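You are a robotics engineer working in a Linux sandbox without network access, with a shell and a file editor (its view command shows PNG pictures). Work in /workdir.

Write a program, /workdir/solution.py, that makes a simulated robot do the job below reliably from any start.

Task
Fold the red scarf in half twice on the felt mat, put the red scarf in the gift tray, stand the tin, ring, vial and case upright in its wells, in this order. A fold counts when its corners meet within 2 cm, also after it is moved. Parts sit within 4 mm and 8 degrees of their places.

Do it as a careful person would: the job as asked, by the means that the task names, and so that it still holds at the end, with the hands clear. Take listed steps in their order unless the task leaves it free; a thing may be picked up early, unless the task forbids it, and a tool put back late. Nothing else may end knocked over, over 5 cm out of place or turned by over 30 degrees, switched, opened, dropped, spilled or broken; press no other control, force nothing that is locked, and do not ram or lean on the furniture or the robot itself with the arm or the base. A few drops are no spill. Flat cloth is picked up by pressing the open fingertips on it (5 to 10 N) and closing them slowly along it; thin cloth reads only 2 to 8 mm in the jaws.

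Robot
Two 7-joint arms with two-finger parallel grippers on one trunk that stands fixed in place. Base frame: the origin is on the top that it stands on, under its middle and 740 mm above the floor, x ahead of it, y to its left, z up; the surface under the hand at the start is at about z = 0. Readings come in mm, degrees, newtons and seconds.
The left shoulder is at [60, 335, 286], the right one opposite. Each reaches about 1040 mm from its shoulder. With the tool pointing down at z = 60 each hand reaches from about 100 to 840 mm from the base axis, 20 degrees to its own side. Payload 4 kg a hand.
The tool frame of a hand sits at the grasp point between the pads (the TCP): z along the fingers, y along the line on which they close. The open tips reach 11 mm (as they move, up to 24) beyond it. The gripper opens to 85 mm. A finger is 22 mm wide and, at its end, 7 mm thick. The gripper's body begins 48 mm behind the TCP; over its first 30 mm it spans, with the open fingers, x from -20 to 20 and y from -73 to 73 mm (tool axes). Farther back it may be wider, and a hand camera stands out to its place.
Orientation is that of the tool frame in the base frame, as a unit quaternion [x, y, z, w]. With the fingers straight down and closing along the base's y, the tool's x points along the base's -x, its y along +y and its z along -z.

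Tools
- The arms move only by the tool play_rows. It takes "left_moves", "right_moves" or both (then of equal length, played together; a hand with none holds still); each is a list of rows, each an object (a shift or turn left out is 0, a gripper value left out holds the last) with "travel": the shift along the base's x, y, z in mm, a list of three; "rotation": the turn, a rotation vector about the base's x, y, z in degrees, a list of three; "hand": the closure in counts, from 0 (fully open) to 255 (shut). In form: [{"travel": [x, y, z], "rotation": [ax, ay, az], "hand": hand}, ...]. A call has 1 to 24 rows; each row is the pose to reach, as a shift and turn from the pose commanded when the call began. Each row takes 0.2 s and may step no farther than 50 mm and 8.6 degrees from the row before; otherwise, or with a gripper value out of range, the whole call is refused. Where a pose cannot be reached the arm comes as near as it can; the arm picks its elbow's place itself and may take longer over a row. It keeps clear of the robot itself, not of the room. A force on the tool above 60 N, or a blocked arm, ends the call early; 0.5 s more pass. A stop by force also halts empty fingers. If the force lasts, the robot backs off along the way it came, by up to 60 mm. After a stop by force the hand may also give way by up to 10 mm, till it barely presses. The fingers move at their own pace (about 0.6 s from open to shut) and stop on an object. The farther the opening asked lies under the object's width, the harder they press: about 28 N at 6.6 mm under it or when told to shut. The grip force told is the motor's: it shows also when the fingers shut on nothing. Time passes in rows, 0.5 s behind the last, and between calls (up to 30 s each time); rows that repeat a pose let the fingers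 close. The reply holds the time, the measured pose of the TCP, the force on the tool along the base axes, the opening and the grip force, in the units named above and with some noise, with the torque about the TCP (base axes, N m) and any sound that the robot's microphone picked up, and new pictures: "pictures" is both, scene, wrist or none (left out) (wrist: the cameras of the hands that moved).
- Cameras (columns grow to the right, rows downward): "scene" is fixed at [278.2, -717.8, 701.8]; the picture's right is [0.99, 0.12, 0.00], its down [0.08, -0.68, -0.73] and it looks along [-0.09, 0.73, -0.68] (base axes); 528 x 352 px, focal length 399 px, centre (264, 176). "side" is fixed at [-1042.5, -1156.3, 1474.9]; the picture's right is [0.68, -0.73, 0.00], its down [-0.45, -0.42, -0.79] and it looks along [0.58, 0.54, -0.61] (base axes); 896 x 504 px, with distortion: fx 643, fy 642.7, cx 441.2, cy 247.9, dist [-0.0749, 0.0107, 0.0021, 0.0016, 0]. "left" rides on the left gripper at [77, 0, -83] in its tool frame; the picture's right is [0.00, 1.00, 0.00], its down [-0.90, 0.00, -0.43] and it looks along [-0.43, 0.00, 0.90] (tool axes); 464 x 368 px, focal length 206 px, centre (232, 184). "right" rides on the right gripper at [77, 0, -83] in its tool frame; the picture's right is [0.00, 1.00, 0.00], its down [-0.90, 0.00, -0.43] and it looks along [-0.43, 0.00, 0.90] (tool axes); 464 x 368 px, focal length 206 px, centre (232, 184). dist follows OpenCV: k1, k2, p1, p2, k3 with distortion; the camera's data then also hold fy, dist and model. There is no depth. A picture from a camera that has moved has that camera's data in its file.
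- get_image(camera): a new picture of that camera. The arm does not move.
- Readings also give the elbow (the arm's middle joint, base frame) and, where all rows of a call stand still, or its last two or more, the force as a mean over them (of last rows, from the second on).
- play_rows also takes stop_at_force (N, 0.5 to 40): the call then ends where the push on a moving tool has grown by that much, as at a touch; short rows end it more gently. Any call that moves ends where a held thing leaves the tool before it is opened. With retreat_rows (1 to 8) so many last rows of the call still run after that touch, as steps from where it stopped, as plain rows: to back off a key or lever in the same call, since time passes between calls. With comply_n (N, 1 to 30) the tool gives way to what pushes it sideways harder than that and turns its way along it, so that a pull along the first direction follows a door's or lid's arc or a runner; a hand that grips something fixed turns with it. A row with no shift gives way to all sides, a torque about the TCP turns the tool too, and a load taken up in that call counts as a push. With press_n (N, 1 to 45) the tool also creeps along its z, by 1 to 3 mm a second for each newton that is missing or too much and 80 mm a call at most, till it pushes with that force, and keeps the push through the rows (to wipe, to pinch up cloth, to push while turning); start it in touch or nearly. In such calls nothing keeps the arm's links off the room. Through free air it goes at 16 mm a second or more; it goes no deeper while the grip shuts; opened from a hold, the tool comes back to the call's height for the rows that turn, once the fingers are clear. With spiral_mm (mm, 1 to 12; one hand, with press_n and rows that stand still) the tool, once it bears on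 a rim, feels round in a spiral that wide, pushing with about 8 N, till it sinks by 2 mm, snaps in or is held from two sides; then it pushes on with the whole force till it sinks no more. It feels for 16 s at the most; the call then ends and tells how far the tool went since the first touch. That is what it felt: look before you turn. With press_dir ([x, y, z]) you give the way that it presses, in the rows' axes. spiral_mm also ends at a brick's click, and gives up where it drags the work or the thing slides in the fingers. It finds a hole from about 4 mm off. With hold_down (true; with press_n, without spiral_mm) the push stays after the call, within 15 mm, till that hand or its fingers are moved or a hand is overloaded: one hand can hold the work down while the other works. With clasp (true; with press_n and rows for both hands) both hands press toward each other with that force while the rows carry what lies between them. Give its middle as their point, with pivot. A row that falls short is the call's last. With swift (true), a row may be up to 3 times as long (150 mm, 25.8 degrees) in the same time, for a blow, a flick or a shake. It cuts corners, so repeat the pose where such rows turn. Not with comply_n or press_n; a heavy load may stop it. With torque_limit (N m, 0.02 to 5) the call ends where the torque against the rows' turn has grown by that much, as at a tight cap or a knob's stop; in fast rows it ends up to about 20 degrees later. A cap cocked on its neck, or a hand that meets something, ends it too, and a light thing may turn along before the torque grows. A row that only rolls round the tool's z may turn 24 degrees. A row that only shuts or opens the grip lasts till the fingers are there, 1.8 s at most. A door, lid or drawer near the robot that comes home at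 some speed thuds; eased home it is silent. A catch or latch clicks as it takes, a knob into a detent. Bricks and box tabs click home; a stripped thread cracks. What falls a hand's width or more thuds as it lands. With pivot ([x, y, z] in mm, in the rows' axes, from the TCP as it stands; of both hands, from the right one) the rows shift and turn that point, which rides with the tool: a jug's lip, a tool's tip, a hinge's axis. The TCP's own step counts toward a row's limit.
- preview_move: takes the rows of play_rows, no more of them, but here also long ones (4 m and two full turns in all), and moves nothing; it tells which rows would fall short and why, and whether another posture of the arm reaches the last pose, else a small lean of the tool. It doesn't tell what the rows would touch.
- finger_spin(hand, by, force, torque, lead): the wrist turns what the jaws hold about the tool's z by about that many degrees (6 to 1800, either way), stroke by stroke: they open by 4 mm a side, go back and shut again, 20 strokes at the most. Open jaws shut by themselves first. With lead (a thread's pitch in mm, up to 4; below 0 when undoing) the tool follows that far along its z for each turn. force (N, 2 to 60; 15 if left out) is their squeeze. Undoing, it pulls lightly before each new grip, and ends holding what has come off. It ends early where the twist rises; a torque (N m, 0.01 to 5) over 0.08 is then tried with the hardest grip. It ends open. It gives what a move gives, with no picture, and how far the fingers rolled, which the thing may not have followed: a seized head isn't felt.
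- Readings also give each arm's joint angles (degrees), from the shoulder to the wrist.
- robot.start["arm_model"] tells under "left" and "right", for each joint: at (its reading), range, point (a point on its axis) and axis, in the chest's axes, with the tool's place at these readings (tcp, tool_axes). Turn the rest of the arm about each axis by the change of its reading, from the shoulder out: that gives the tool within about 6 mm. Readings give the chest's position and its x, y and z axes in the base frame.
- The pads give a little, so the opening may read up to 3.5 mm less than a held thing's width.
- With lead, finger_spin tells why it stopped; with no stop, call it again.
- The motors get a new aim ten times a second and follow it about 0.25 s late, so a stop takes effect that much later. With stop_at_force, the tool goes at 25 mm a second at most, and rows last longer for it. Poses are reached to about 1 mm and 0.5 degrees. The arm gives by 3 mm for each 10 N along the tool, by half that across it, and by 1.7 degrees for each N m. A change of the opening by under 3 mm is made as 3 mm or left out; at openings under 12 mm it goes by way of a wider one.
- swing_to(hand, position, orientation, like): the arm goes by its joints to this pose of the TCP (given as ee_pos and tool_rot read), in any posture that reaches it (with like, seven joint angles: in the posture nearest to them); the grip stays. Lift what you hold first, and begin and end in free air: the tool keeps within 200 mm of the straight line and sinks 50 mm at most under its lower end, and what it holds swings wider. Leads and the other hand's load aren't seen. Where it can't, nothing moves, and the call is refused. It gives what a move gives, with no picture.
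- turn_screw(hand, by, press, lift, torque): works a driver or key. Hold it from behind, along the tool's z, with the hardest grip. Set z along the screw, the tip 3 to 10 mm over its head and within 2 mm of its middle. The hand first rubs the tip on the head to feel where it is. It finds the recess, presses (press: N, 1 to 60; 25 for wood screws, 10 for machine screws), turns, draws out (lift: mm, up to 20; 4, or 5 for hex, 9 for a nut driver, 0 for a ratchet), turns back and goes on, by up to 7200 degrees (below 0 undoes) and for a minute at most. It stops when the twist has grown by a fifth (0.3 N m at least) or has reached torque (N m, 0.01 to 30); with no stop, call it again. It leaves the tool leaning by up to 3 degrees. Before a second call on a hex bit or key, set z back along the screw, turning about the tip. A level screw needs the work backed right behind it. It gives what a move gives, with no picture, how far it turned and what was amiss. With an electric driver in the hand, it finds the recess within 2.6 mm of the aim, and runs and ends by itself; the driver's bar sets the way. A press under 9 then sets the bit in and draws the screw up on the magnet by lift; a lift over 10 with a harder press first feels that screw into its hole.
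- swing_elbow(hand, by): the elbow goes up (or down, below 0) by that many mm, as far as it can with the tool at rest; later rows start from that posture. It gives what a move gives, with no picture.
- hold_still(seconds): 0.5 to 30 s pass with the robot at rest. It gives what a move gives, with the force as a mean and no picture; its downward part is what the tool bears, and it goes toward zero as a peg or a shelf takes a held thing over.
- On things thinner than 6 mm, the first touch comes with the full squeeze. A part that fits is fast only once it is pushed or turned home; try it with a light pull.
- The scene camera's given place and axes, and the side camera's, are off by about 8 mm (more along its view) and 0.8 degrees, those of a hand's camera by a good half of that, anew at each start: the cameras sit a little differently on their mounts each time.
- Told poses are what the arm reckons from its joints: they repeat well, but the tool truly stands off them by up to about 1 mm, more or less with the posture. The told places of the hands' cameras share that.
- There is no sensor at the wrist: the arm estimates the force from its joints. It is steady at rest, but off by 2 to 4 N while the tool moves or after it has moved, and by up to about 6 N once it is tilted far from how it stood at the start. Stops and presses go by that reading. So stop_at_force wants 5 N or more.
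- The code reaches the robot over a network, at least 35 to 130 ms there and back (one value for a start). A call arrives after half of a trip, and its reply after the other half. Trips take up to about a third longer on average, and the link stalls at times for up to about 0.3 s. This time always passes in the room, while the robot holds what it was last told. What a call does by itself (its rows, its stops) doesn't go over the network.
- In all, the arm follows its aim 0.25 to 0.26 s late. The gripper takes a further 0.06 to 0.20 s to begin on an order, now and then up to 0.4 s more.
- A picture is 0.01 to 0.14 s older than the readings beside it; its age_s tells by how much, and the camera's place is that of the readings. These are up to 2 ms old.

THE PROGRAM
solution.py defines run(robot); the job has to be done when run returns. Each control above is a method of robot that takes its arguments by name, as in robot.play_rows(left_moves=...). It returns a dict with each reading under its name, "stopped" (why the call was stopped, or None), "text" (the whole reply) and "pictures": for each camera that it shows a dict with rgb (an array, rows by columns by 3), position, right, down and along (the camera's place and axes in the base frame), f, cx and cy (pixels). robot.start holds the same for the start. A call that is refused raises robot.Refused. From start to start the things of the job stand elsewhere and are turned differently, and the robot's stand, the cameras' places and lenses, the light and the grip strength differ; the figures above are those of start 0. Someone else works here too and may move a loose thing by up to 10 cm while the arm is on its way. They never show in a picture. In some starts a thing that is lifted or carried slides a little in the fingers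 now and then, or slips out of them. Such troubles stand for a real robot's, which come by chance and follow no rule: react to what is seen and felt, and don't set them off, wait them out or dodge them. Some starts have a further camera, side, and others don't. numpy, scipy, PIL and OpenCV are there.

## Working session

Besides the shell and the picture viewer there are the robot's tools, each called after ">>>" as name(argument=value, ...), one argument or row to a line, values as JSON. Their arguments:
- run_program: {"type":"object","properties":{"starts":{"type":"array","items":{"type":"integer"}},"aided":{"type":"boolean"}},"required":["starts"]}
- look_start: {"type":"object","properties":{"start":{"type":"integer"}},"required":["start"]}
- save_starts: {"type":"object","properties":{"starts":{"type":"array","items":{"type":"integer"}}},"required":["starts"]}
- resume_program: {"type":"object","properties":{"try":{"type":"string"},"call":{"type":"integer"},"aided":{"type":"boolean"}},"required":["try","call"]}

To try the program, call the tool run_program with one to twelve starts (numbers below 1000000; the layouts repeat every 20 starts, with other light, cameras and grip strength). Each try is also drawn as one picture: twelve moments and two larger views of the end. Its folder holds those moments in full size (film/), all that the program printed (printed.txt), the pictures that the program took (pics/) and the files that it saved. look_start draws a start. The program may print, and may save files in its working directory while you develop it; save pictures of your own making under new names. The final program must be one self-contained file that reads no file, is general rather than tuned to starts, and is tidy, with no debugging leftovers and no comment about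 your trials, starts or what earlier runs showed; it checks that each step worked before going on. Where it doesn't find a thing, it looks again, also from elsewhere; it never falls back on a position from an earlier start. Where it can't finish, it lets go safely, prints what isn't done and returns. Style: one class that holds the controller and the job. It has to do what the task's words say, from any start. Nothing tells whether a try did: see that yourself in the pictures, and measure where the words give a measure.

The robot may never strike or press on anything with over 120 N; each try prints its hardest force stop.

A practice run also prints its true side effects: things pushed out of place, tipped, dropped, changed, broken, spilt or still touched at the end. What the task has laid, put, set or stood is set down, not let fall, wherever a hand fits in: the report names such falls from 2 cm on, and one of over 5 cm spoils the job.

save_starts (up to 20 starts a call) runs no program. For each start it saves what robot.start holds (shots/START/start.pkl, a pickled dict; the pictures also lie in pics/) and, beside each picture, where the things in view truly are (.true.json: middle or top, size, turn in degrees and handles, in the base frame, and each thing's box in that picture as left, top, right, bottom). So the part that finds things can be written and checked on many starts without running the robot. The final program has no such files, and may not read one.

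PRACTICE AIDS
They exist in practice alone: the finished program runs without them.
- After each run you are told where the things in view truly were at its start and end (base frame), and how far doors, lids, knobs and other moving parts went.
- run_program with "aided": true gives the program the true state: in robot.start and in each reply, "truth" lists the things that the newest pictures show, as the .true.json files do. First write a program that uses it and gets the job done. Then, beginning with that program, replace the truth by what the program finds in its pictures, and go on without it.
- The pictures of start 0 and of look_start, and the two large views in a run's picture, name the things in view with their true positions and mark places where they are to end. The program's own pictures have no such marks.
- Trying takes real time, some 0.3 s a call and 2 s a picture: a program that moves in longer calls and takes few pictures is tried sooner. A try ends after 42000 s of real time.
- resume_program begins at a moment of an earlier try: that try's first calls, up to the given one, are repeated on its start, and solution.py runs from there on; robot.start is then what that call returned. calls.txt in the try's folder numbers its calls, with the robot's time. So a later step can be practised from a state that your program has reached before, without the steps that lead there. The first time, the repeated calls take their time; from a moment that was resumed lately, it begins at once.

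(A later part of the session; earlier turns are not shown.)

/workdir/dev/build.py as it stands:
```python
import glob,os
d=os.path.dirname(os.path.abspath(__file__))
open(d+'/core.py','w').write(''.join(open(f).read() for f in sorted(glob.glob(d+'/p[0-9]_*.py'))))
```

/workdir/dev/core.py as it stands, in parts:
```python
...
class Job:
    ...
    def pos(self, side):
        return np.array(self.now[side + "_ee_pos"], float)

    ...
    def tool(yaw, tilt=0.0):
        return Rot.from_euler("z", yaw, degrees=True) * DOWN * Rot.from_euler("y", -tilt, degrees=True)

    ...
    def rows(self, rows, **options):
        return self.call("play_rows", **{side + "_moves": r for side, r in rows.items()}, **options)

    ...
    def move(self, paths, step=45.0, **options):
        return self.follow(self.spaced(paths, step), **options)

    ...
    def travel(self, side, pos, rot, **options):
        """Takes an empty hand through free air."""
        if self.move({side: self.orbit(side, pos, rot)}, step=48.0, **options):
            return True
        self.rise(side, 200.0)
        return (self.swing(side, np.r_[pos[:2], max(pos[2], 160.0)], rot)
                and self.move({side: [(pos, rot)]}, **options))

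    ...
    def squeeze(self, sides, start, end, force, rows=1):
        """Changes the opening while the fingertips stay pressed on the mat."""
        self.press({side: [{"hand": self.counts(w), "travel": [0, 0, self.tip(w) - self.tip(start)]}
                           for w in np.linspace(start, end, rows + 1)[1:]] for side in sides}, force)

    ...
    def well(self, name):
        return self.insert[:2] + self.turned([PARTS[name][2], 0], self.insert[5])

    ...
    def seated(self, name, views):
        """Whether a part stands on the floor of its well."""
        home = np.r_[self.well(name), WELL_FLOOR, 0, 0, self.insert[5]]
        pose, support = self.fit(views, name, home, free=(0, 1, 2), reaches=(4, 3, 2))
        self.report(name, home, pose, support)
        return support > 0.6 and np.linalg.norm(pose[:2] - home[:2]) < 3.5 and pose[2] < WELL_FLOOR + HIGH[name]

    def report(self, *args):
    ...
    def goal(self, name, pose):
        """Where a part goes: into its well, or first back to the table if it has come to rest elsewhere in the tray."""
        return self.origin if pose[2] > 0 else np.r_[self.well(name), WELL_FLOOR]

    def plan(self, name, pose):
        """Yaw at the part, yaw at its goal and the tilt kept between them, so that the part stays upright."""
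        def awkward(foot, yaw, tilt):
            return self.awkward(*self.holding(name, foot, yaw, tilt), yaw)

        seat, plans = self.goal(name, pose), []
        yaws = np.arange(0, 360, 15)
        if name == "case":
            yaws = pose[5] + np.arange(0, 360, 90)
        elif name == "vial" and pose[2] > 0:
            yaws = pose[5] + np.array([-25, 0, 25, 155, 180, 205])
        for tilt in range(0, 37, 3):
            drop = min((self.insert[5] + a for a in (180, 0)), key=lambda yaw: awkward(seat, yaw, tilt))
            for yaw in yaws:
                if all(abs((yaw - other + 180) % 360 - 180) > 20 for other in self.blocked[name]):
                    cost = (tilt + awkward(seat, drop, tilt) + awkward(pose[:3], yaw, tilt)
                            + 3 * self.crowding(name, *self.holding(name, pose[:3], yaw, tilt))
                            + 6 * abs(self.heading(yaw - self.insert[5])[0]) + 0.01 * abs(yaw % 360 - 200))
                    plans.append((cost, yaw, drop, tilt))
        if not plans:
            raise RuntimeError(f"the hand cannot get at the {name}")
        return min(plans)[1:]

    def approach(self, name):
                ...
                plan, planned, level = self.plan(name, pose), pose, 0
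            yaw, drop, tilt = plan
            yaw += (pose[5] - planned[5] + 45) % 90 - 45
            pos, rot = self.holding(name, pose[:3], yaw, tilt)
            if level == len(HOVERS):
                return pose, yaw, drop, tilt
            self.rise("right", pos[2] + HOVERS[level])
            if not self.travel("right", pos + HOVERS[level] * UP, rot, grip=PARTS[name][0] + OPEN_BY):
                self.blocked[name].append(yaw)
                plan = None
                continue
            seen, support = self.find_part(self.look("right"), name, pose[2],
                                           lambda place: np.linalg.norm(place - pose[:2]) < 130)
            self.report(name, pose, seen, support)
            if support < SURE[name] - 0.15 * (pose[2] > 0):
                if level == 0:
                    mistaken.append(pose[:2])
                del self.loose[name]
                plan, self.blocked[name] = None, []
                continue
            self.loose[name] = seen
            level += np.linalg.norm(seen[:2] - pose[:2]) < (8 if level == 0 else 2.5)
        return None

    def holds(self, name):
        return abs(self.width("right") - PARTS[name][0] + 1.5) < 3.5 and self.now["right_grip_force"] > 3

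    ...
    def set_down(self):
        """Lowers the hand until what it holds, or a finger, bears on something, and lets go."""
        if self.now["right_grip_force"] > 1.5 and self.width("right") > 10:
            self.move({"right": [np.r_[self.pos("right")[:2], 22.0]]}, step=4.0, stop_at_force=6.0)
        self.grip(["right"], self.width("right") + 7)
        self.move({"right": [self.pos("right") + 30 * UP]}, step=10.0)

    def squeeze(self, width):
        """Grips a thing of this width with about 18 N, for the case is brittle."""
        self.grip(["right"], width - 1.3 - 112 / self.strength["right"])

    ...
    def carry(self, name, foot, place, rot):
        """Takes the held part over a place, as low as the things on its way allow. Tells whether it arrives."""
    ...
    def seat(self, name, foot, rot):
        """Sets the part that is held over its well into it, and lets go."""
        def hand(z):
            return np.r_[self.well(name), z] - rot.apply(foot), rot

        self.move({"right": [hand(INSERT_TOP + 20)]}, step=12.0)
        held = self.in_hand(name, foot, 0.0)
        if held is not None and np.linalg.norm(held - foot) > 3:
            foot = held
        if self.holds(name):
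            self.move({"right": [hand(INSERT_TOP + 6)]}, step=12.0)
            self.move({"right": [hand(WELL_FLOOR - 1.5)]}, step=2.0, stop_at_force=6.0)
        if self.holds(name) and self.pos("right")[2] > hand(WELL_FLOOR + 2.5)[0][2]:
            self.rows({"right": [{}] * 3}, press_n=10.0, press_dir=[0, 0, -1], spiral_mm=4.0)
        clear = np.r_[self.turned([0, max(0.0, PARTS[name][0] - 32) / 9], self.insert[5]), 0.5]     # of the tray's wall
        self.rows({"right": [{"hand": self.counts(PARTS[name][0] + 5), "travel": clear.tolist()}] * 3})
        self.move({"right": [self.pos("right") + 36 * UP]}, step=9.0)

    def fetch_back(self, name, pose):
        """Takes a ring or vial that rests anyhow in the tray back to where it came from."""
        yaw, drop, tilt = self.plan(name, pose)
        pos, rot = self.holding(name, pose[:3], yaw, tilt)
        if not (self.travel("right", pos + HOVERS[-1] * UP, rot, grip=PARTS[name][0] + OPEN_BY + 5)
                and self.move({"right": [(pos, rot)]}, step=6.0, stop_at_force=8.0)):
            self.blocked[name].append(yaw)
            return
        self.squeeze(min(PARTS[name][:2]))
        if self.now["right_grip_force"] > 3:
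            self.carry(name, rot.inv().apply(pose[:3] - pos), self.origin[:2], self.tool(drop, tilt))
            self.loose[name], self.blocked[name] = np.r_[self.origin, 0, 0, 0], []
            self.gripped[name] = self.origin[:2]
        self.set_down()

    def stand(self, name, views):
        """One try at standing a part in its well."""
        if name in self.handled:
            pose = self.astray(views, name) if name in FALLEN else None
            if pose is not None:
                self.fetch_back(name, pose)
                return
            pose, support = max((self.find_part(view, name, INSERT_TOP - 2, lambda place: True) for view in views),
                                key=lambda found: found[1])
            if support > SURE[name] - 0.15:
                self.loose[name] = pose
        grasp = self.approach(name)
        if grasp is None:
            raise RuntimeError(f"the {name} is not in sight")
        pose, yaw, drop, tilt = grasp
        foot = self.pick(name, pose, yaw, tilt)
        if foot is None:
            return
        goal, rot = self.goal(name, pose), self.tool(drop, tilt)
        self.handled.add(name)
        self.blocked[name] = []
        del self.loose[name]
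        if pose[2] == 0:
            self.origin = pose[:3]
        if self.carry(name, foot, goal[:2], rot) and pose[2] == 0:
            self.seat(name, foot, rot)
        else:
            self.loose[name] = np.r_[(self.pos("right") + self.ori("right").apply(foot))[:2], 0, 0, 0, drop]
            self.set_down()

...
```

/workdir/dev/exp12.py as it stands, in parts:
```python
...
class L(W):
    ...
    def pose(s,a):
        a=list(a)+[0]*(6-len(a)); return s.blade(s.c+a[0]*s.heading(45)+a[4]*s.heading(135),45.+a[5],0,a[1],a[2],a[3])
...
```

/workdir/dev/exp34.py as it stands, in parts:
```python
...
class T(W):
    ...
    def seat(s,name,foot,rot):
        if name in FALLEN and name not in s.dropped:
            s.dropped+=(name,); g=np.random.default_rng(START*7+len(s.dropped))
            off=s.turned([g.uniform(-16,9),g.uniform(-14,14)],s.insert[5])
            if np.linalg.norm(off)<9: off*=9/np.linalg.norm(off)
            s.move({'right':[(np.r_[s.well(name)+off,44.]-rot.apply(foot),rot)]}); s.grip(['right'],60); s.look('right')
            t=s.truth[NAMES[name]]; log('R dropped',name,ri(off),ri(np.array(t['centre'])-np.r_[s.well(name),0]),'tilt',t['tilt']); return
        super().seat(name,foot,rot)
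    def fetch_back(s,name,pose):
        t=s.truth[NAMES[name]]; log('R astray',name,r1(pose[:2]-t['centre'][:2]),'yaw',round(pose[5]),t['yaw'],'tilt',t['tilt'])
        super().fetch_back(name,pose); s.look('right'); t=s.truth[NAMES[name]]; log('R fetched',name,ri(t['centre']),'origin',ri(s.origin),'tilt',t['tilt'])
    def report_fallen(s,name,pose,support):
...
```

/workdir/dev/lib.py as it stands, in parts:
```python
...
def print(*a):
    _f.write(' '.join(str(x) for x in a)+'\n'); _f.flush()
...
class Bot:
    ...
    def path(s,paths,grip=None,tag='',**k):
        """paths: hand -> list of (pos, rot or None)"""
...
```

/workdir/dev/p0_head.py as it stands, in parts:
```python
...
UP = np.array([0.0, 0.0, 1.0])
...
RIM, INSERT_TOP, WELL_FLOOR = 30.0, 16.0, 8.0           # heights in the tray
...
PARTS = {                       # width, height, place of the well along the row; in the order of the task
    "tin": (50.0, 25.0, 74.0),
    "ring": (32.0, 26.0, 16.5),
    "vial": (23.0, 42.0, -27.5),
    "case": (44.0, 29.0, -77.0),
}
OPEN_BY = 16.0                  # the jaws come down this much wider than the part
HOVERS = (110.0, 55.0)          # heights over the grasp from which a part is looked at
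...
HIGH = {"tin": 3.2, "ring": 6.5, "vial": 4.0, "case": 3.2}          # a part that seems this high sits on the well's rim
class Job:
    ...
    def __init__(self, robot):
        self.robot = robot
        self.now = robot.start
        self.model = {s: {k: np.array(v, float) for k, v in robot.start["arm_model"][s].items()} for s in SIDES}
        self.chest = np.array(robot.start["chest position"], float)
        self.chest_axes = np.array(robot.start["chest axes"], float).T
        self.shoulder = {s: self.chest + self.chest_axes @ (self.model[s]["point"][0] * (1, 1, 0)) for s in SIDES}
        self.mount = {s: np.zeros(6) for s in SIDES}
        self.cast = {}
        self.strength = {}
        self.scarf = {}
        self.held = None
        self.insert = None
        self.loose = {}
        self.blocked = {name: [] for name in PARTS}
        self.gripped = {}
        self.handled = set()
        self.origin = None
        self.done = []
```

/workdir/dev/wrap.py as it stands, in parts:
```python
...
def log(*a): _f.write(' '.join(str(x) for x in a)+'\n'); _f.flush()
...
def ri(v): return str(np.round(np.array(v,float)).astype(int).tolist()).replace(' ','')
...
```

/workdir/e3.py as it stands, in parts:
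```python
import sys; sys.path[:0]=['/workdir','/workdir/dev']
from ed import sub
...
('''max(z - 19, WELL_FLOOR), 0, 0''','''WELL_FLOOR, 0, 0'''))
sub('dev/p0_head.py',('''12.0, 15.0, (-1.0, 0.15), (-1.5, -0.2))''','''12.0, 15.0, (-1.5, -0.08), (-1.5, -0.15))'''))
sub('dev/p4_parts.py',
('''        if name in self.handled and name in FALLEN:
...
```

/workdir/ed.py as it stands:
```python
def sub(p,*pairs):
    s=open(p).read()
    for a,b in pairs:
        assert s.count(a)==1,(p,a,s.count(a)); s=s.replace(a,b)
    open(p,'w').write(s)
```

```bash
cd /workdir; cat > e4.py <<'E'
import sys; sys.path[:0]=['/workdir','/workdir/dev']
from ed import sub
sub('dev/p0_head.py',('''        self.origin = None
''','''        self.felt_home = set()
        self.origin = {}
'''))
sub('dev/p4_parts.py',
('''        """Whether a part stands on the floor of its well."""''','''        """Whether a part stands on the floor of its well; unless the hand felt it get there, it must fit closely."""'''),
('''        return support > 0.6 and np.linalg.norm(pose[:2] - home[:2]) < 3.5 and pose[2] < WELL_FLOOR + HIGH[name]
''','''        least, off = (0.6, 3.5) if name in self.felt_home else (0.82, 2.3)
        return support > least and np.linalg.norm(pose[:2] - home[:2]) < off and pose[2] < WELL_FLOOR + HIGH[name]
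'''),
('return self.origin if pose[2] > 0','return self.origin[name] if pose[2] > 0'),
('''        if self.holds(name) and self.pos("right")[2] > hand(WELL_FLOOR + 2.5)[0][2]:
            self.rows({"right": [{}] * 3}, press_n=10.0, press_dir=[0, 0, -1], spiral_mm=4.0)
''','''        if self.holds(name) and not sunk():
            self.rows({"right": [{}] * 3}, press_n=10.0, press_dir=[0, 0, -1], spiral_mm=4.0)
        if self.holds(name) and sunk():
            self.felt_home.add(name)
'''),
('''            return np.r_[self.well(name), z] - rot.apply(foot), rot

''','''            return np.r_[self.well(name), z] - rot.apply(foot), rot

        def sunk():
            return self.pos("right")[2] < hand(WELL_FLOOR + 2.5)[0][2]

'''),
('''        if not (self.travel("right", pos + HOVERS[-1] * UP, rot, grip=PARTS[name][0] + OPEN_BY + 5)
                and self.move({"right": [(pos, rot)]}, step=6.0, stop_at_force=8.0)):
            self.blocked[name].append(yaw)
            return
        self.squeeze(min(PARTS[name][:2]))
        if self.now["right_grip_force"] > 3:
            self.carry(name, rot.inv().apply(pose[:3] - pos), self.origin[:2], self.tool(drop, tilt))
            self.loose[name], self.blocked[name] = np.r_[self.origin, 0, 0, 0], []
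            self.gripped[name] = self.origin[:2]
        self.set_down()
''','''        self.blocked[name].append(yaw)
        if not self.travel("right", pos + HOVERS[-1] * UP, rot, grip=PARTS[name][0] + OPEN_BY):
            return
        if not self.move({"right": [(pos, rot)]}, step=6.0, stop_at_force=6.0):     # a finger stands on a neighbour
            self.move({"right": [self.pos("right") + 2.5 * UP]})
        self.squeeze(min(PARTS[name][:2]))
        if self.now["right_grip_force"] > 3:
            origin, foot = self.origin[name], rot.inv().apply(pose[:3] - self.pos("right"))
            self.felt_home.discard(name)
            self.loose[name], self.gripped[name], self.blocked[name] = np.r_[origin, 0, 0, 0], origin[:2], []
            self.carry(name, foot, origin[:2], self.tool(drop, tilt))
        self.set_down()
'''),
('''        self.handled.add(name)
''','''        self.handled.add(name)
        self.felt_home.discard(name)
'''),
('self.origin = pose[:3]','self.origin[name] = pose[:3]'),
('''        elif name == "vial" and pose[2] > 0:
            yaws = pose[5] + np.array([-25, 0, 25, 155, 180, 205])
''','''        elif name == "vial" and pose[2] > 0:        # it may lie along its yaw
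            yaws = pose[5] + np.array([-25, 0, 25, 155, 180, 205])
'''))
sub('dev/exp34.py',('ri(s.origin)','ri(s.origin[name])'),('START*7+','START*11+'))
E
python3 e4.py; python3 dev/build.py; grep -n "origin" dev/core.py; python3 - <<'E'
import re,glob
# how often did seat need the spiral / end high
n=0;k=0
for f in glob.glob('runs/*/log.txt'):
    if int(f[5:8])<140: continue
    for l in open(f):
        if ' seat ]' in l and 'first touch' in l: k+=1; print(f,l[:60])
print(k)
E
```

```text
93:        self.origin = {}
1075:        return self.origin[name] if pose[2] > 0 else np.r_[self.well(name), WELL_FLOOR]
1269:            origin, foot = self.origin[name], rot.inv().apply(pose[:3] - self.pos("right"))
1271:            self.loose[name], self.gripped[name], self.blocked[name] = np.r_[origin, 0, 0, 0], origin[:2], []
1272:            self.carry(name, foot, origin[:2], self.tool(drop, tilt))
1299:            self.origin[name] = pose[:3]
runs/206_start160/log.txt [109 seat ] r14 t=235.2 r[369.1,-185.6,41.9] F[0,-1,0] w50.2
runs/206_start170/log.txt [179 seat ] r16 t=344.1 r[216.2,-187.5,40.9] F[-2,0,0] w43.5
runs/206_start163/log.txt [159 seat ] r85 t=337.9 r[266.1,-184.9,41.1] F[1,-2,10] w22.
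runs/206_start163/log.txt [183 seat ] r123 t=392.6 r[222.5,-183.5,42.5] F[2,1,8] w43.6
runs/206_start171/log.txt [152 seat ] r5 t=296.5 r[268.1,-483.7,41.3] F[-2,0,0] w22.5 
runs/206_start171/log.txt [176 seat ] r21 t=336.1 r[218.1,-484.6,40.2] F[0,1,1] w43.2 
runs/148_start71/log.txt [185 seat ] r20 t=345.6 r[217.8,-484.3,39.7] F[0,-2,2] w43.1
runs/206_start179/log.txt [155 seat ] r17 t=305.6 r[215.5,-534.6,41.0] F[0,-1,1] w22.8
runs/206_start174/log.txt [177 seat ] r12 t=328.7 r[219.4,-485.4,40.7] F[-1,1,3] w43.7
runs/148_start61/log.txt [164 seat ] r17 t=299.8 r[217.5,-187.0,39.9] F[-2,0,-1] w43.
runs/206_start178/log.txt [187 seat ] r97 t=362.0 r[169.1,-183.9,44.4] F[-2,2,7] w43.6
runs/148_start69/log.txt [159 seat ] r14 t=289.4 r[164.4,-635.6,38.2] F[0,1,1] w43.2 
runs/206_start162/log.txt [156 seat ] r16 t=302.2 r[267.0,-385.4,42.5] F[1,-2,3] w22.8
runs/206_start162/log.txt [180 seat ] r21 t=342.1 r[217.8,-383.4,40.5] F[0,0,4] w43.2 
runs/148_start63/log.txt [172 seat ] r15 t=325.6 r[220.1,-185.1,40.0] F[0,0,3] w43.7 
runs/230_start485/log.txt [49 seat ] r33 t=119.9 r[364.2,-183.9,36.9] F[-1,-1,4] w49.6
16
```

```bash
cd /workdir; sed -i 's/START\*11+/START*7+/' dev/exp34.py; cat solution.py; python3 dev/build.py; python3 -c "
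import sys; sys.path.insert(0,'dev')
import core; print('ok')"
```

```text
import sys; sys.path.insert(0,'/workdir/dev')
from exp34 import *
def run(robot): T(robot).parts_only()
ok
```

>>> run_program(
  starts=[488,489,491,492,494,501,502,503,507,510],
  aided=true,
)

```text
start 488: the program ran to its end; ended at 262 s after 148 calls; force stops 0; side effects: none; picture: runs/231_start488/film.png
truly, at the start (base frame, mm): red scarf middle [400.0, 353.0, 3.0], its own corners [[220.0, 533.0, 3.0], [220.0, 173.0, 3.0], [580.0, 173.0, 3.0], [580.0, 533.0, 3.0]], 100% lying open; felt mat top [460.0, 373.0, 3.0], turned 90.0 degrees; gift tray top [292.0, -38.0, 4.0], turned 90.0 degrees; hair pin tin middle [267.0, -333.0, 13.0], turned -120.0 degrees; wooden scarf ring middle [85.0, -215.0, 13.0], turned -64.0 degrees; glitter vial middle [418.0, -371.0, 21.0], turned 118.0 degrees; brooch case middle [506.0, -316.0, 15.0], turned 105.0 degrees; small wicker basket middle [502.0, -87.0, 20.0], turned -92.0 degrees; gift tray middle [292.0, -78.0, 15.0], turned -90.0 degrees; bare hair stick middle [232.0, -447.0, 22.0], turned -90.0 degrees; bare hair stick middle [232.0, -485.0, 22.0], turned -90.0 degrees; stick rest middle [210.0, -485.0, 11.0], turned -90.0 degrees; bare hair stick middle [232.0, -523.0, 22.0], turned -90.0 degrees
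truly, at the end (base frame, mm): red scarf middle [400.0, 353.0, 3.0], its own corners [[220.0, 533.0, 3.0], [220.0, 173.0, 3.0], [580.0, 173.0, 3.0], [580.0, 533.0, 3.0]], 100% lying open; felt mat top [460.0, 373.0, 3.0], turned 90.0 degrees; gift tray top [293.0, -39.0, 4.0], turned 90.0 degrees; hair pin tin middle [368.0, -184.0, 21.0], turned -149.0 degrees; wooden scarf ring middle [310.0, -186.0, 21.0], turned -157.0 degrees; glitter vial middle [266.0, -185.0, 29.0], turned -92.0 degrees; brooch case middle [506.0, -316.0, 15.0], turned 105.0 degrees; gift tray middle [293.0, -79.0, 15.0], turned -90.0 degrees; small wicker basket middle [502.0, -87.0, 20.0], turned -92.0 degrees; bare hair stick middle [232.0, -447.0, 22.0], turned -90.0 degrees; bare hair stick middle [232.0, -485.0, 22.0], turned -90.0 degrees; stick rest middle [210.0, -485.0, 11.0], turned -90.0 degrees; bare hair stick middle [232.0, -523.0, 22.0], turned -90.0 degrees; folded teal t-shirt middle [345.0, 768.0, 31.0], turned -89.0 degrees; folded teal t-shirt middle [355.0, 772.0, 10.0], turned -91.0 degrees
enough

start 489: the program ran to its end; ended at 387 s after 211 calls; force stops 0; side effects: none; picture: runs/231_start489/film.png
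truly, at the start (base frame, mm): red scarf middle [350.0, -97.0, 3.0], its own corners [[170.0, 83.0, 3.0], [170.0, -277.0, 3.0], [530.0, -277.0, 3.0], [530.0, 83.0, 3.0]], 100% lying open; felt mat top [410.0, -77.0, 3.0], turned 90.0 degrees; gift tray top [242.0, -488.0, 4.0], turned 90.0 degrees; hair pin tin middle [11.0, -748.0, 13.0], turned 102.0 degrees; wooden scarf ring middle [230.0, -786.0, 13.0], turned 176.0 degrees; glitter vial middle [86.0, -677.0, 21.0], turned -39.0 degrees; brooch case middle [464.0, -746.0, 15.0], turned -91.0 degrees; small wicker basket middle [462.0, -536.0, 20.0], turned -96.0 degrees; gift tray middle [242.0, -528.0, 15.0], turned -90.0 degrees
truly, at the end (base frame, mm): red scarf middle [350.0, -97.0, 3.0], its own corners [[170.0, 83.0, 3.0], [170.0, -277.0, 3.0], [530.0, -277.0, 3.0], [530.0, 83.0, 3.0]], 100% lying open; felt mat top [410.0, -77.0, 3.0], turned 90.0 degrees; gift tray top [242.0, -488.0, 4.0], turned 90.0 degrees; hair pin tin middle [316.0, -635.0, 21.0], turned -169.0 degrees; wooden scarf ring middle [260.0, -636.0, 21.0], turned 23.0 degrees; glitter vial middle [214.0, -636.0, 29.0], turned 108.0 degrees; brooch case middle [464.0, -746.0, 15.0], turned -91.0 degrees; gift tray middle [242.0, -528.0, 15.0], turned -90.0 degrees; small wicker basket middle [462.0, -536.0, 20.0], turned -96.0 degrees; bare hair stick middle [182.0, -897.0, 22.0], turned -90.0 degrees; folded teal t-shirt middle [295.0, 318.0, 31.0], turned -89.0 degrees; folded teal t-shirt middle [305.0, 322.0, 10.0], turned -91.0 degrees; bare hair stick middle [182.0, -935.0, 22.0], turned -90.0 degrees; stick rest middle [160.0, -935.0, 11.0], turned -90.0 degrees; bare hair stick middle [182.0, -973.0, 22.0], turned -90.0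 degrees; teal t-shirt middle [598.0, 402.0, 40.0], its own corners (two of the hem, then the upper outer ends) [[519.0, 397.0, 9.0], [591.0, 406.0, 9.0], [647.0, 303.0, 9.0], [543.0, 479.0, 9.0]], the middle of its top edge [682.0, 379.0, 13.0], 20% lying open
enough

start 491: the program ran to its end; ended at 341 s after 190 calls; force stops 0; side effects: none; picture: runs/231_start491/film.png
truly, at the start (base frame, mm): red scarf middle [400.0, 53.0, 3.0], its own corners [[220.0, 233.0, 3.0], [220.0, -127.0, 3.0], [580.0, -127.0, 3.0], [580.0, 233.0, 3.0]], 100% lying open; felt mat top [460.0, 73.0, 3.0], turned 90.0 degrees; gift tray top [292.0, -337.0, 4.0], turned 90.0 degrees; hair pin tin middle [389.0, -616.0, 13.0], turned -72.0 degrees; wooden scarf ring middle [167.0, -580.0, 13.0], turned 93.0 degrees; glitter vial middle [100.0, -637.0, 21.0], turned 35.0 degrees; brooch case middle [513.0, -626.0, 15.0], turned 39.0 degrees; bare hair stick middle [232.0, -822.0, 22.0], turned -90.0 degrees; bare hair stick middle [232.0, -784.0, 22.0], turned -90.0 degrees; bare hair stick middle [232.0, -746.0, 22.0], turned -90.0 degrees; stick rest middle [210.0, -785.0, 11.0], turned -90.0 degrees; spacer bead middle [160.0, -930.0, 8.0], turned -90.0 degrees; pearl bead middle [210.0, -930.0, 11.0], turned -90.0 degrees; pearl bead middle [260.0, -930.0, 11.0], turned -90.0 degrees; small wicker basket middle [522.0, -391.0, 20.0], turned -99.0 degrees; bead tray middle [210.0, -1030.0, 5.0], turned -90.0 degrees
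truly, at the end (base frame, mm): red scarf middle [400.0, 53.0, 3.0], its own corners [[220.0, 233.0, 3.0], [220.0, -127.0, 3.0], [580.0, -127.0, 3.0], [580.0, 233.0, 3.0]], 100% lying open; felt mat top [460.0, 73.0, 3.0], turned 90.0 degrees; gift tray top [293.0, -341.0, 4.0], turned 89.0 degrees; hair pin tin middle [366.0, -488.0, 21.0], turned -164.0 degrees; wooden scarf ring middle [308.0, -487.0, 21.0], turned -165.0 degrees; glitter vial middle [145.0, -608.0, 21.0], turned 83.0 degrees; brooch case middle [513.0, -626.0, 15.0], turned 39.0 degrees; small wicker basket middle [522.0, -391.0, 20.0], turned -99.0 degrees; folded teal t-shirt middle [345.0, 468.0, 31.0], turned -89.0 degrees; folded teal t-shirt middle [355.0, 472.0, 10.0], turned -91.0 degrees
the vial is not in sight

start 492: the program ran to its end; ended at 330 s after 179 calls; force stops 0; side effects: none; picture: runs/231_start492/film.png
truly, at the start (base frame, mm): red scarf middle [350.0, 3.0, 3.0], its own corners [[170.0, 183.0, 3.0], [170.0, -177.0, 3.0], [530.0, -177.0, 3.0], [530.0, 183.0, 3.0]], 100% lying open; felt mat top [410.0, 23.0, 3.0], turned 90.0 degrees; gift tray top [242.0, -387.0, 4.0], turned 90.0 degrees; hair pin tin middle [75.0, -614.0, 13.0], turned 163.0 degrees; wooden scarf ring middle [369.0, -690.0, 13.0], turned 30.0 degrees; glitter vial middle [469.0, -695.0, 21.0], turned -77.0 degrees; brooch case middle [290.0, -664.0, 15.0], turned -11.0 degrees; bare hair stick middle [182.0, -796.0, 22.0], turned -90.0 degrees; bare hair stick middle [182.0, -834.0, 22.0], turned -90.0 degrees; bare hair stick middle [182.0, -872.0, 22.0], turned -90.0 degrees; stick rest middle [160.0, -835.0, 11.0], turned -90.0 degrees; pearl bead middle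 [210.0, -980.0, 11.0], turned -90.0 degrees; pearl bead middle [160.0, -980.0, 11.0], turned -90.0 degrees; spacer bead middle [110.0, -980.0, 8.0], turned -90.0 degrees; bead tray middle [160.0, -1080.0, 5.0], turned -90.0 degrees; gift tray middle [242.0, -427.0, 15.0], turned -90.0 degrees
truly, at the end (base frame, mm): red scarf middle [350.0, 3.0, 3.0], its own corners [[170.0, 183.0, 3.0], [170.0, -177.0, 3.0], [530.0, -177.0, 3.0], [530.0, 183.0, 3.0]], 100% lying open; felt mat top [410.0, 23.0, 3.0], turned 90.0 degrees; gift tray top [241.0, -389.0, 4.0], turned 91.0 degrees; hair pin tin middle [316.0, -534.0, 21.0], turned -102.0 degrees; wooden scarf ring middle [258.0, -534.0, 21.0], turned 165.0 degrees; glitter vial middle [214.0, -536.0, 29.0], turned 95.0 degrees; brooch case middle [290.0, -664.0, 15.0], turned -11.0 degrees; gift tray middle [241.0, -429.0, 15.0], turned -89.0 degrees; small wicker basket middle [457.0, -438.0, 20.0], turned -92.0 degrees; bare hair stick middle [182.0, -796.0, 22.0], turned -90.0 degrees; folded teal t-shirt middle [295.0, 418.0, 31.0], turned -89.0 degrees; bare hair stick middle [182.0, -834.0, 22.0], turned -90.0 degrees; folded teal t-shirt middle [305.0, 422.0, 10.0], turned -91.0 degrees; stick rest middle [160.0, -835.0, 11.0], turned -90.0 degrees; bare hair stick middle [182.0, -872.0, 22.0], turned -90.0 degrees; teal t-shirt middle [598.0, 502.0, 40.0], its own corners (two of the hem, then the upper outer ends) [[519.0, 497.0, 9.0], [591.0, 506.0, 9.0], [647.0, 404.0, 9.0], [543.0, 579.0, 9.0]], the middle of its top edge [682.0, 480.0, 13.0], 20% lying open
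enough

start 494: the program ran to its end; ended at 298 s after 172 calls; force stops 0; side effects: none; picture: runs/231_start494/film.png
truly, at the start (base frame, mm): red scarf middle [400.0, 53.0, 3.0], its own corners [[220.0, 233.0, 3.0], [220.0, -127.0, 3.0], [580.0, -127.0, 3.0], [580.0, 233.0, 3.0]], 100% lying open; felt mat top [460.0, 73.0, 3.0], turned 90.0 degrees; gift tray top [292.0, -338.0, 4.0], turned 90.0 degrees; hair pin tin middle [150.0, -597.0, 13.0], turned -50.0 degrees; wooden scarf ring middle [526.0, -609.0, 13.0], turned 136.0 degrees; glitter vial middle [460.0, -618.0, 21.0], turned 139.0 degrees; brooch case middle [388.0, -598.0, 15.0], turned -114.0 degrees; bare hair stick middle [232.0, -747.0, 22.0], turned -90.0 degrees; small wicker basket middle [496.0, -387.0, 20.0], turned -90.0 degrees; bare hair stick middle [232.0, -785.0, 22.0], turned -90.0 degrees; gift tray middle [292.0, -378.0, 15.0], turned -90.0 degrees; stick rest middle [210.0, -785.0, 11.0], turned -90.0 degrees; bare hair stick middle [232.0, -823.0, 22.0], turned -90.0 degrees; hair stick pattern card middle [619.0, -945.0, 133.0], turned -90.0 degrees
truly, at the end (base frame, mm): red scarf middle [400.0, 53.0, 3.0], its own corners [[220.0, 233.0, 3.0], [220.0, -127.0, 3.0], [580.0, -127.0, 3.0], [580.0, 233.0, 3.0]], 100% lying open; felt mat top [460.0, 73.0, 3.0], turned 90.0 degrees; gift tray top [292.0, -339.0, 4.0], turned 90.0 degrees; hair pin tin middle [365.0, -486.0, 21.0], turned 39.0 degrees; wooden scarf ring middle [308.0, -486.0, 21.0], turned -77.0 degrees; glitter vial middle [264.0, -486.0, 29.0], turned -54.0 degrees; brooch case middle [388.0, -598.0, 15.0], turned -114.0 degrees; gift tray middle [292.0, -379.0,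 15.0], turned -90.0 degrees; small wicker basket middle [496.0, -387.0, 20.0], turned -90.0 degrees; bare hair stick middle [232.0, -747.0, 22.0], turned -90.0 degrees; folded teal t-shirt middle [345.0, 468.0, 31.0], turned -89.0 degrees; bare hair stick middle [232.0, -785.0, 22.0], turned -90.0 degrees; stick rest middle [210.0, -785.0, 11.0], turned -90.0 degrees; folded teal t-shirt middle [355.0, 472.0, 10.0], turned -91.0 degrees; bare hair stick middle [232.0, -823.0, 22.0], turned -90.0 degrees
enough

start 501: the program ran to its end; ended at 486 s after 260 calls; force stops 0; side effects: sticks card was pushed out of place; picture: runs/231_start501/film.png
truly, at the start (base frame, mm): red scarf middle [400.0, 353.0, 3.0], its own corners [[220.0, 533.0, 3.0], [220.0, 173.0, 3.0], [580.0, 173.0, 3.0], [580.0, 533.0, 3.0]], 100% lying open; felt mat top [460.0, 373.0, 3.0], turned 90.0 degrees; gift tray top [292.0, -37.0, 4.0], turned 90.0 degrees; hair pin tin middle [217.0, -318.0, 13.0], turned 50.0 degrees; wooden scarf ring middle [302.0, -301.0, 13.0], turned -33.0 degrees; glitter vial middle [503.0, -315.0, 21.0], turned 85.0 degrees; brooch case middle [396.0, -309.0, 15.0], turned -169.0 degrees; small wicker basket middle [566.0, -109.0, 20.0], turned -74.0 degrees; gift tray middle [292.0, -77.0, 15.0], turned -90.0 degrees
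truly, at the end (base frame, mm): red scarf middle [400.0, 353.0, 3.0], its own corners [[220.0, 533.0, 3.0], [220.0, 173.0, 3.0], [580.0, 173.0, 3.0], [580.0, 533.0, 3.0]], 100% lying open; felt mat top [460.0, 373.0, 3.0], turned 90.0 degrees; gift tray top [295.0, -33.0, 4.0], turned 90.0 degrees; hair pin tin middle [371.0, -179.0, 21.0], turned 35.0 degrees; wooden scarf ring middle [313.0, -181.0, 21.0], turned 174.0 degrees; glitter vial middle [269.0, -180.0, 29.0], turned 174.0 degrees; brooch case middle [396.0, -309.0, 15.0], turned -169.0 degrees; gift tray middle [295.0, -73.0, 15.0], turned -90.0 degrees; bare hair stick middle [232.0, -446.0, 22.0], turned -90.0 degrees; small wicker basket middle [589.0, -92.0, 20.0], turned -69.0 degrees; bare hair stick middle [232.0, -484.0, 22.0], turned -90.0 degrees; stick rest middle [210.0, -485.0, 11.0], turned -90.0 degrees; folded teal t-shirt middle [345.0, 768.0, 31.0], turned -89.0 degrees; bare hair stick middle [232.0, -522.0, 22.0], turned -90.0 degrees; folded teal t-shirt middle [355.0, 772.0, 10.0], turned -91.0 degrees
enough

start 502: the program ran to its end; ended at 601 s after 331 calls; force stops 0; side effects: none; picture: runs/231_start502/film.png
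truly, at the start (base frame, mm): red scarf middle [400.0, 153.0, 3.0], its own corners [[220.0, 333.0, 3.0], [220.0, -27.0, 3.0], [580.0, -27.0, 3.0], [580.0, 333.0, 3.0]], 100% lying open; felt mat top [460.0, 173.0, 3.0], turned 90.0 degrees; gift tray top [292.0, -238.0, 4.0], turned 90.0 degrees; hair pin tin middle [545.0, -533.0, 13.0], turned -57.0 degrees; wooden scarf ring middle [162.0, -542.0, 13.0], turned -142.0 degrees; glitter vial middle [369.0, -502.0, 21.0], turned 82.0 degrees; brooch case middle [301.0, -531.0, 15.0], turned -171.0 degrees; small wicker basket middle [531.0, -291.0, 20.0], turned -88.0 degrees; hair stick pattern card middle [619.0, -845.0, 133.0], turned -90.0 degrees; gift tray middle [292.0, -278.0, 15.0], turned -90.0 degrees; bare hair stick middle [232.0, -647.0, 22.0], turned -90.0 degrees; bare hair stick middle [232.0, -685.0, 22.0], turned -90.0 degrees; bare hair stick middle [232.0, -723.0, 22.0], turned -90.0 degrees; stick rest middle [210.0, -685.0, 11.0], turned -90.0 degrees; pearl bead middle [260.0, -830.0, 11.0], turned -90.0 degrees
truly, at the end (base frame, mm): red scarf middle [400.0, 153.0, 3.0], its own corners [[220.0, 333.0, 3.0], [220.0, -27.0, 3.0], [580.0, -27.0, 3.0], [580.0, 333.0, 3.0]], 100% lying open; felt mat top [460.0, 173.0, 3.0], turned 90.0 degrees; gift tray top [292.0, -237.0, 4.0], turned 90.0 degrees; hair pin tin middle [366.0, -384.0, 21.0], turned -146.0 degrees; wooden scarf ring middle [309.0, -383.0, 21.0], turned 160.0 degrees; glitter vial middle [265.0, -383.0, 29.0], turned -31.0 degrees; brooch case middle [294.0, -535.0, 15.0], turned -169.0 degrees; gift tray middle [292.0, -277.0, 15.0], turned -90.0 degrees; small wicker basket middle [531.0, -290.0, 20.0], turned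 -88.0 degrees; bare hair stick middle [232.0, -647.0, 22.0], turned -90.0 degrees; bare hair stick middle [232.0, -685.0, 22.0], turned -90.0 degrees; stick rest middle [210.0, -685.0, 11.0], turned -90.0 degrees; bare hair stick middle [232.0, -723.0, 22.0], turned -90.0 degrees; folded teal t-shirt middle [345.0, 568.0, 31.0], turned -89.0 degrees; folded teal t-shirt middle [355.0, 572.0, 10.0], turned -91.0 degrees
enough

start 503: the program ran to its end; ended at 453 s after 242 calls; force stops 0; side effects: none; picture: runs/231_start503/film.png
truly, at the start (base frame, mm): red scarf middle [400.0, 353.0, 3.0], its own corners [[220.0, 533.0, 3.0], [220.0, 173.0, 3.0], [580.0, 173.0, 3.0], [580.0, 533.0, 3.0]], 100% lying open; felt mat top [460.0, 373.0, 3.0], turned 90.0 degrees; gift tray top [292.0, -37.0, 4.0], turned 90.0 degrees; hair pin tin middle [21.0, -241.0, 13.0], turned 1.0 degrees; wooden scarf ring middle [322.0, -288.0, 13.0], turned 91.0 degrees; glitter vial middle [374.0, -270.0, 21.0], turned -58.0 degrees; brooch case middle [108.0, -138.0, 15.0], turned 102.0 degrees; small wicker basket middle [523.0, -125.0, 20.0], turned -90.0 degrees; gift tray middle [292.0, -77.0, 15.0], turned -90.0 degrees
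truly, at the end (base frame, mm): red scarf middle [400.0, 353.0, 3.0], its own corners [[220.0, 533.0, 3.0], [220.0, 173.0, 3.0], [580.0, 173.0, 3.0], [580.0, 533.0, 3.0]], 100% lying open; felt mat top [460.0, 373.0, 3.0], turned 90.0 degrees; gift tray top [297.0, -38.0, 4.0], turned 90.0 degrees; hair pin tin middle [368.0, -186.0, 21.0], turned -78.0 degrees; wooden scarf ring middle [311.0, -185.0, 21.0], turned -107.0 degrees; glitter vial middle [268.0, -184.0, 29.0], turned 79.0 degrees; brooch case middle [108.0, -138.0, 15.0], turned 102.0 degrees; gift tray middle [297.0, -78.0, 15.0], turned -90.0 degrees; small wicker basket middle [523.0, -125.0, 20.0], turned -90.0 degrees; bare hair stick middle [232.0, -446.0, 22.0], turned -90.0 degrees; bare hair stick middle [232.0, -484.0, 22.0], turned -90.0 degrees; stick rest middle [210.0, -485.0, 11.0], turned -90.0 degrees; bare hair stick middle [232.0, -522.0, 22.0], turned -90.0 degrees; folded teal t-shirt middle [345.0, 768.0, 31.0], turned -89.0 degrees; folded teal t-shirt middle [355.0, 772.0, 10.0], turned -91.0 degrees
enough

start 507: the program ran to its end; ended at 291 s after 167 calls; force stops 0; side effects: none; picture: runs/231_start507/film.png
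truly, at the start (base frame, mm): red scarf middle [400.0, 353.0, 3.0], its own corners [[220.0, 533.0, 3.0], [220.0, 173.0, 3.0], [580.0, 173.0, 3.0], [580.0, 533.0, 3.0]], 100% lying open; felt mat top [460.0, 373.0, 3.0], turned 90.0 degrees; gift tray top [292.0, -37.0, 4.0], turned 90.0 degrees; hair pin tin middle [210.0, -329.0, 13.0], turned -32.0 degrees; wooden scarf ring middle [321.0, -326.0, 13.0], turned -25.0 degrees; glitter vial middle [134.0, -225.0, 21.0], turned 160.0 degrees; brooch case middle [548.0, -322.0, 15.0], turned -35.0 degrees; small wicker basket middle [529.0, -102.0, 20.0], turned -93.0 degrees; gift tray middle [292.0, -77.0, 15.0], turned -90.0 degrees; bare hair stick middle [232.0, -446.0, 22.0], turned -90.0 degrees; bare hair stick middle [232.0, -484.0, 22.0], turned -90.0 degrees
truly, at the end (base frame, mm): red scarf middle [400.0, 353.0, 3.0], its own corners [[220.0, 533.0, 3.0], [220.0, 173.0, 3.0], [580.0, 173.0, 3.0], [580.0, 533.0, 3.0]], 100% lying open; felt mat top [460.0, 373.0, 3.0], turned 90.0 degrees; gift tray top [292.0, -36.0, 4.0], turned 90.0 degrees; hair pin tin middle [366.0, -182.0, 21.0], turned -62.0 degrees; wooden scarf ring middle [309.0, -183.0, 21.0], turned 111.0 degrees; glitter vial middle [265.0, -182.0, 29.0], turned 26.0 degrees; brooch case middle [548.0, -322.0, 15.0], turned -35.0 degrees; gift tray middle [292.0, -76.0, 15.0], turned -90.0 degrees; small wicker basket middle [529.0, -102.0, 20.0], turned -93.0 degrees; bare hair stick middle [232.0, -446.0, 22.0], turned -90.0 degrees; bare hair stick middle [232.0, -484.0, 22.0], turned -90.0 degrees; stick rest middle [210.0, -485.0, 11.0], turned -90.0 degrees; folded teal t-shirt middle [345.0, 768.0, 31.0], turned -89.0 degrees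; bare hair stick middle [232.0, -522.0, 22.0], turned -90.0 degrees; folded teal t-shirt middle [355.0, 772.0, 10.0], turned -91.0 degrees
enough

start 510: the program ran to its end; ended at 316 s after 183 calls; force stops 0; side effects: none; picture: runs/231_start510/film.png
truly, at the start (base frame, mm): red scarf middle [400.0, 353.0, 3.0], its own corners [[220.0, 533.0, 3.0], [220.0, 173.0, 3.0], [580.0, 173.0, 3.0], [580.0, 533.0, 3.0]], 100% lying open; felt mat top [460.0, 373.0, 3.0], turned 90.0 degrees; gift tray top [292.0, -37.0, 4.0], turned 90.0 degrees; hair pin tin middle [593.0, -300.0, 13.0], turned 20.0 degrees; wooden scarf ring middle [355.0, -286.0, 13.0], turned 100.0 degrees; glitter vial middle [115.0, -228.0, 21.0], turned -153.0 degrees; brooch case middle [450.0, -291.0, 15.0], turned 18.0 degrees; small wicker basket middle [512.0, -85.0, 20.0], turned -89.0 degrees; gift tray middle [292.0, -77.0, 15.0], turned -90.0 degrees; bare hair stick middle [232.0, -446.0, 22.0], turned -90.0 degrees; bare hair stick middle [232.0, -484.0, 22.0], turned -90.0 degrees
truly, at the end (base frame, mm): red scarf middle [400.0, 353.0, 3.0], its own corners [[220.0, 533.0, 3.0], [220.0, 173.0, 3.0], [580.0, 173.0, 3.0], [580.0, 533.0, 3.0]], 100% lying open; felt mat top [460.0, 373.0, 3.0], turned 90.0 degrees; gift tray top [293.0, -38.0, 4.0], turned 90.0 degrees; hair pin tin middle [368.0, -184.0, 21.0], turned -71.0 degrees; wooden scarf ring middle [311.0, -183.0, 21.0], turned -105.0 degrees; glitter vial middle [267.0, -185.0, 29.0], turned 71.0 degrees; brooch case middle [450.0, -291.0, 15.0], turned 18.0 degrees; gift tray middle [293.0, -78.0, 15.0], turned -90.0 degrees; small wicker basket middle [512.0, -85.0, 20.0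], turned -89.0 degrees; bare hair stick middle [232.0, -446.0, 22.0], turned -90.0 degrees; bare hair stick middle [232.0, -484.0, 22.0], turned -90.0 degrees; stick rest middle [210.0, -485.0, 11.0], turned -90.0 degrees; bare hair stick middle [232.0, -522.0, 22.0], turned -90.0 degrees; folded teal t-shirt middle [345.0, 768.0, 31.0], turned -89.0 degrees; folded teal t-shirt middle [355.0, 772.0, 10.0], turned -91.0 degrees
enough
```

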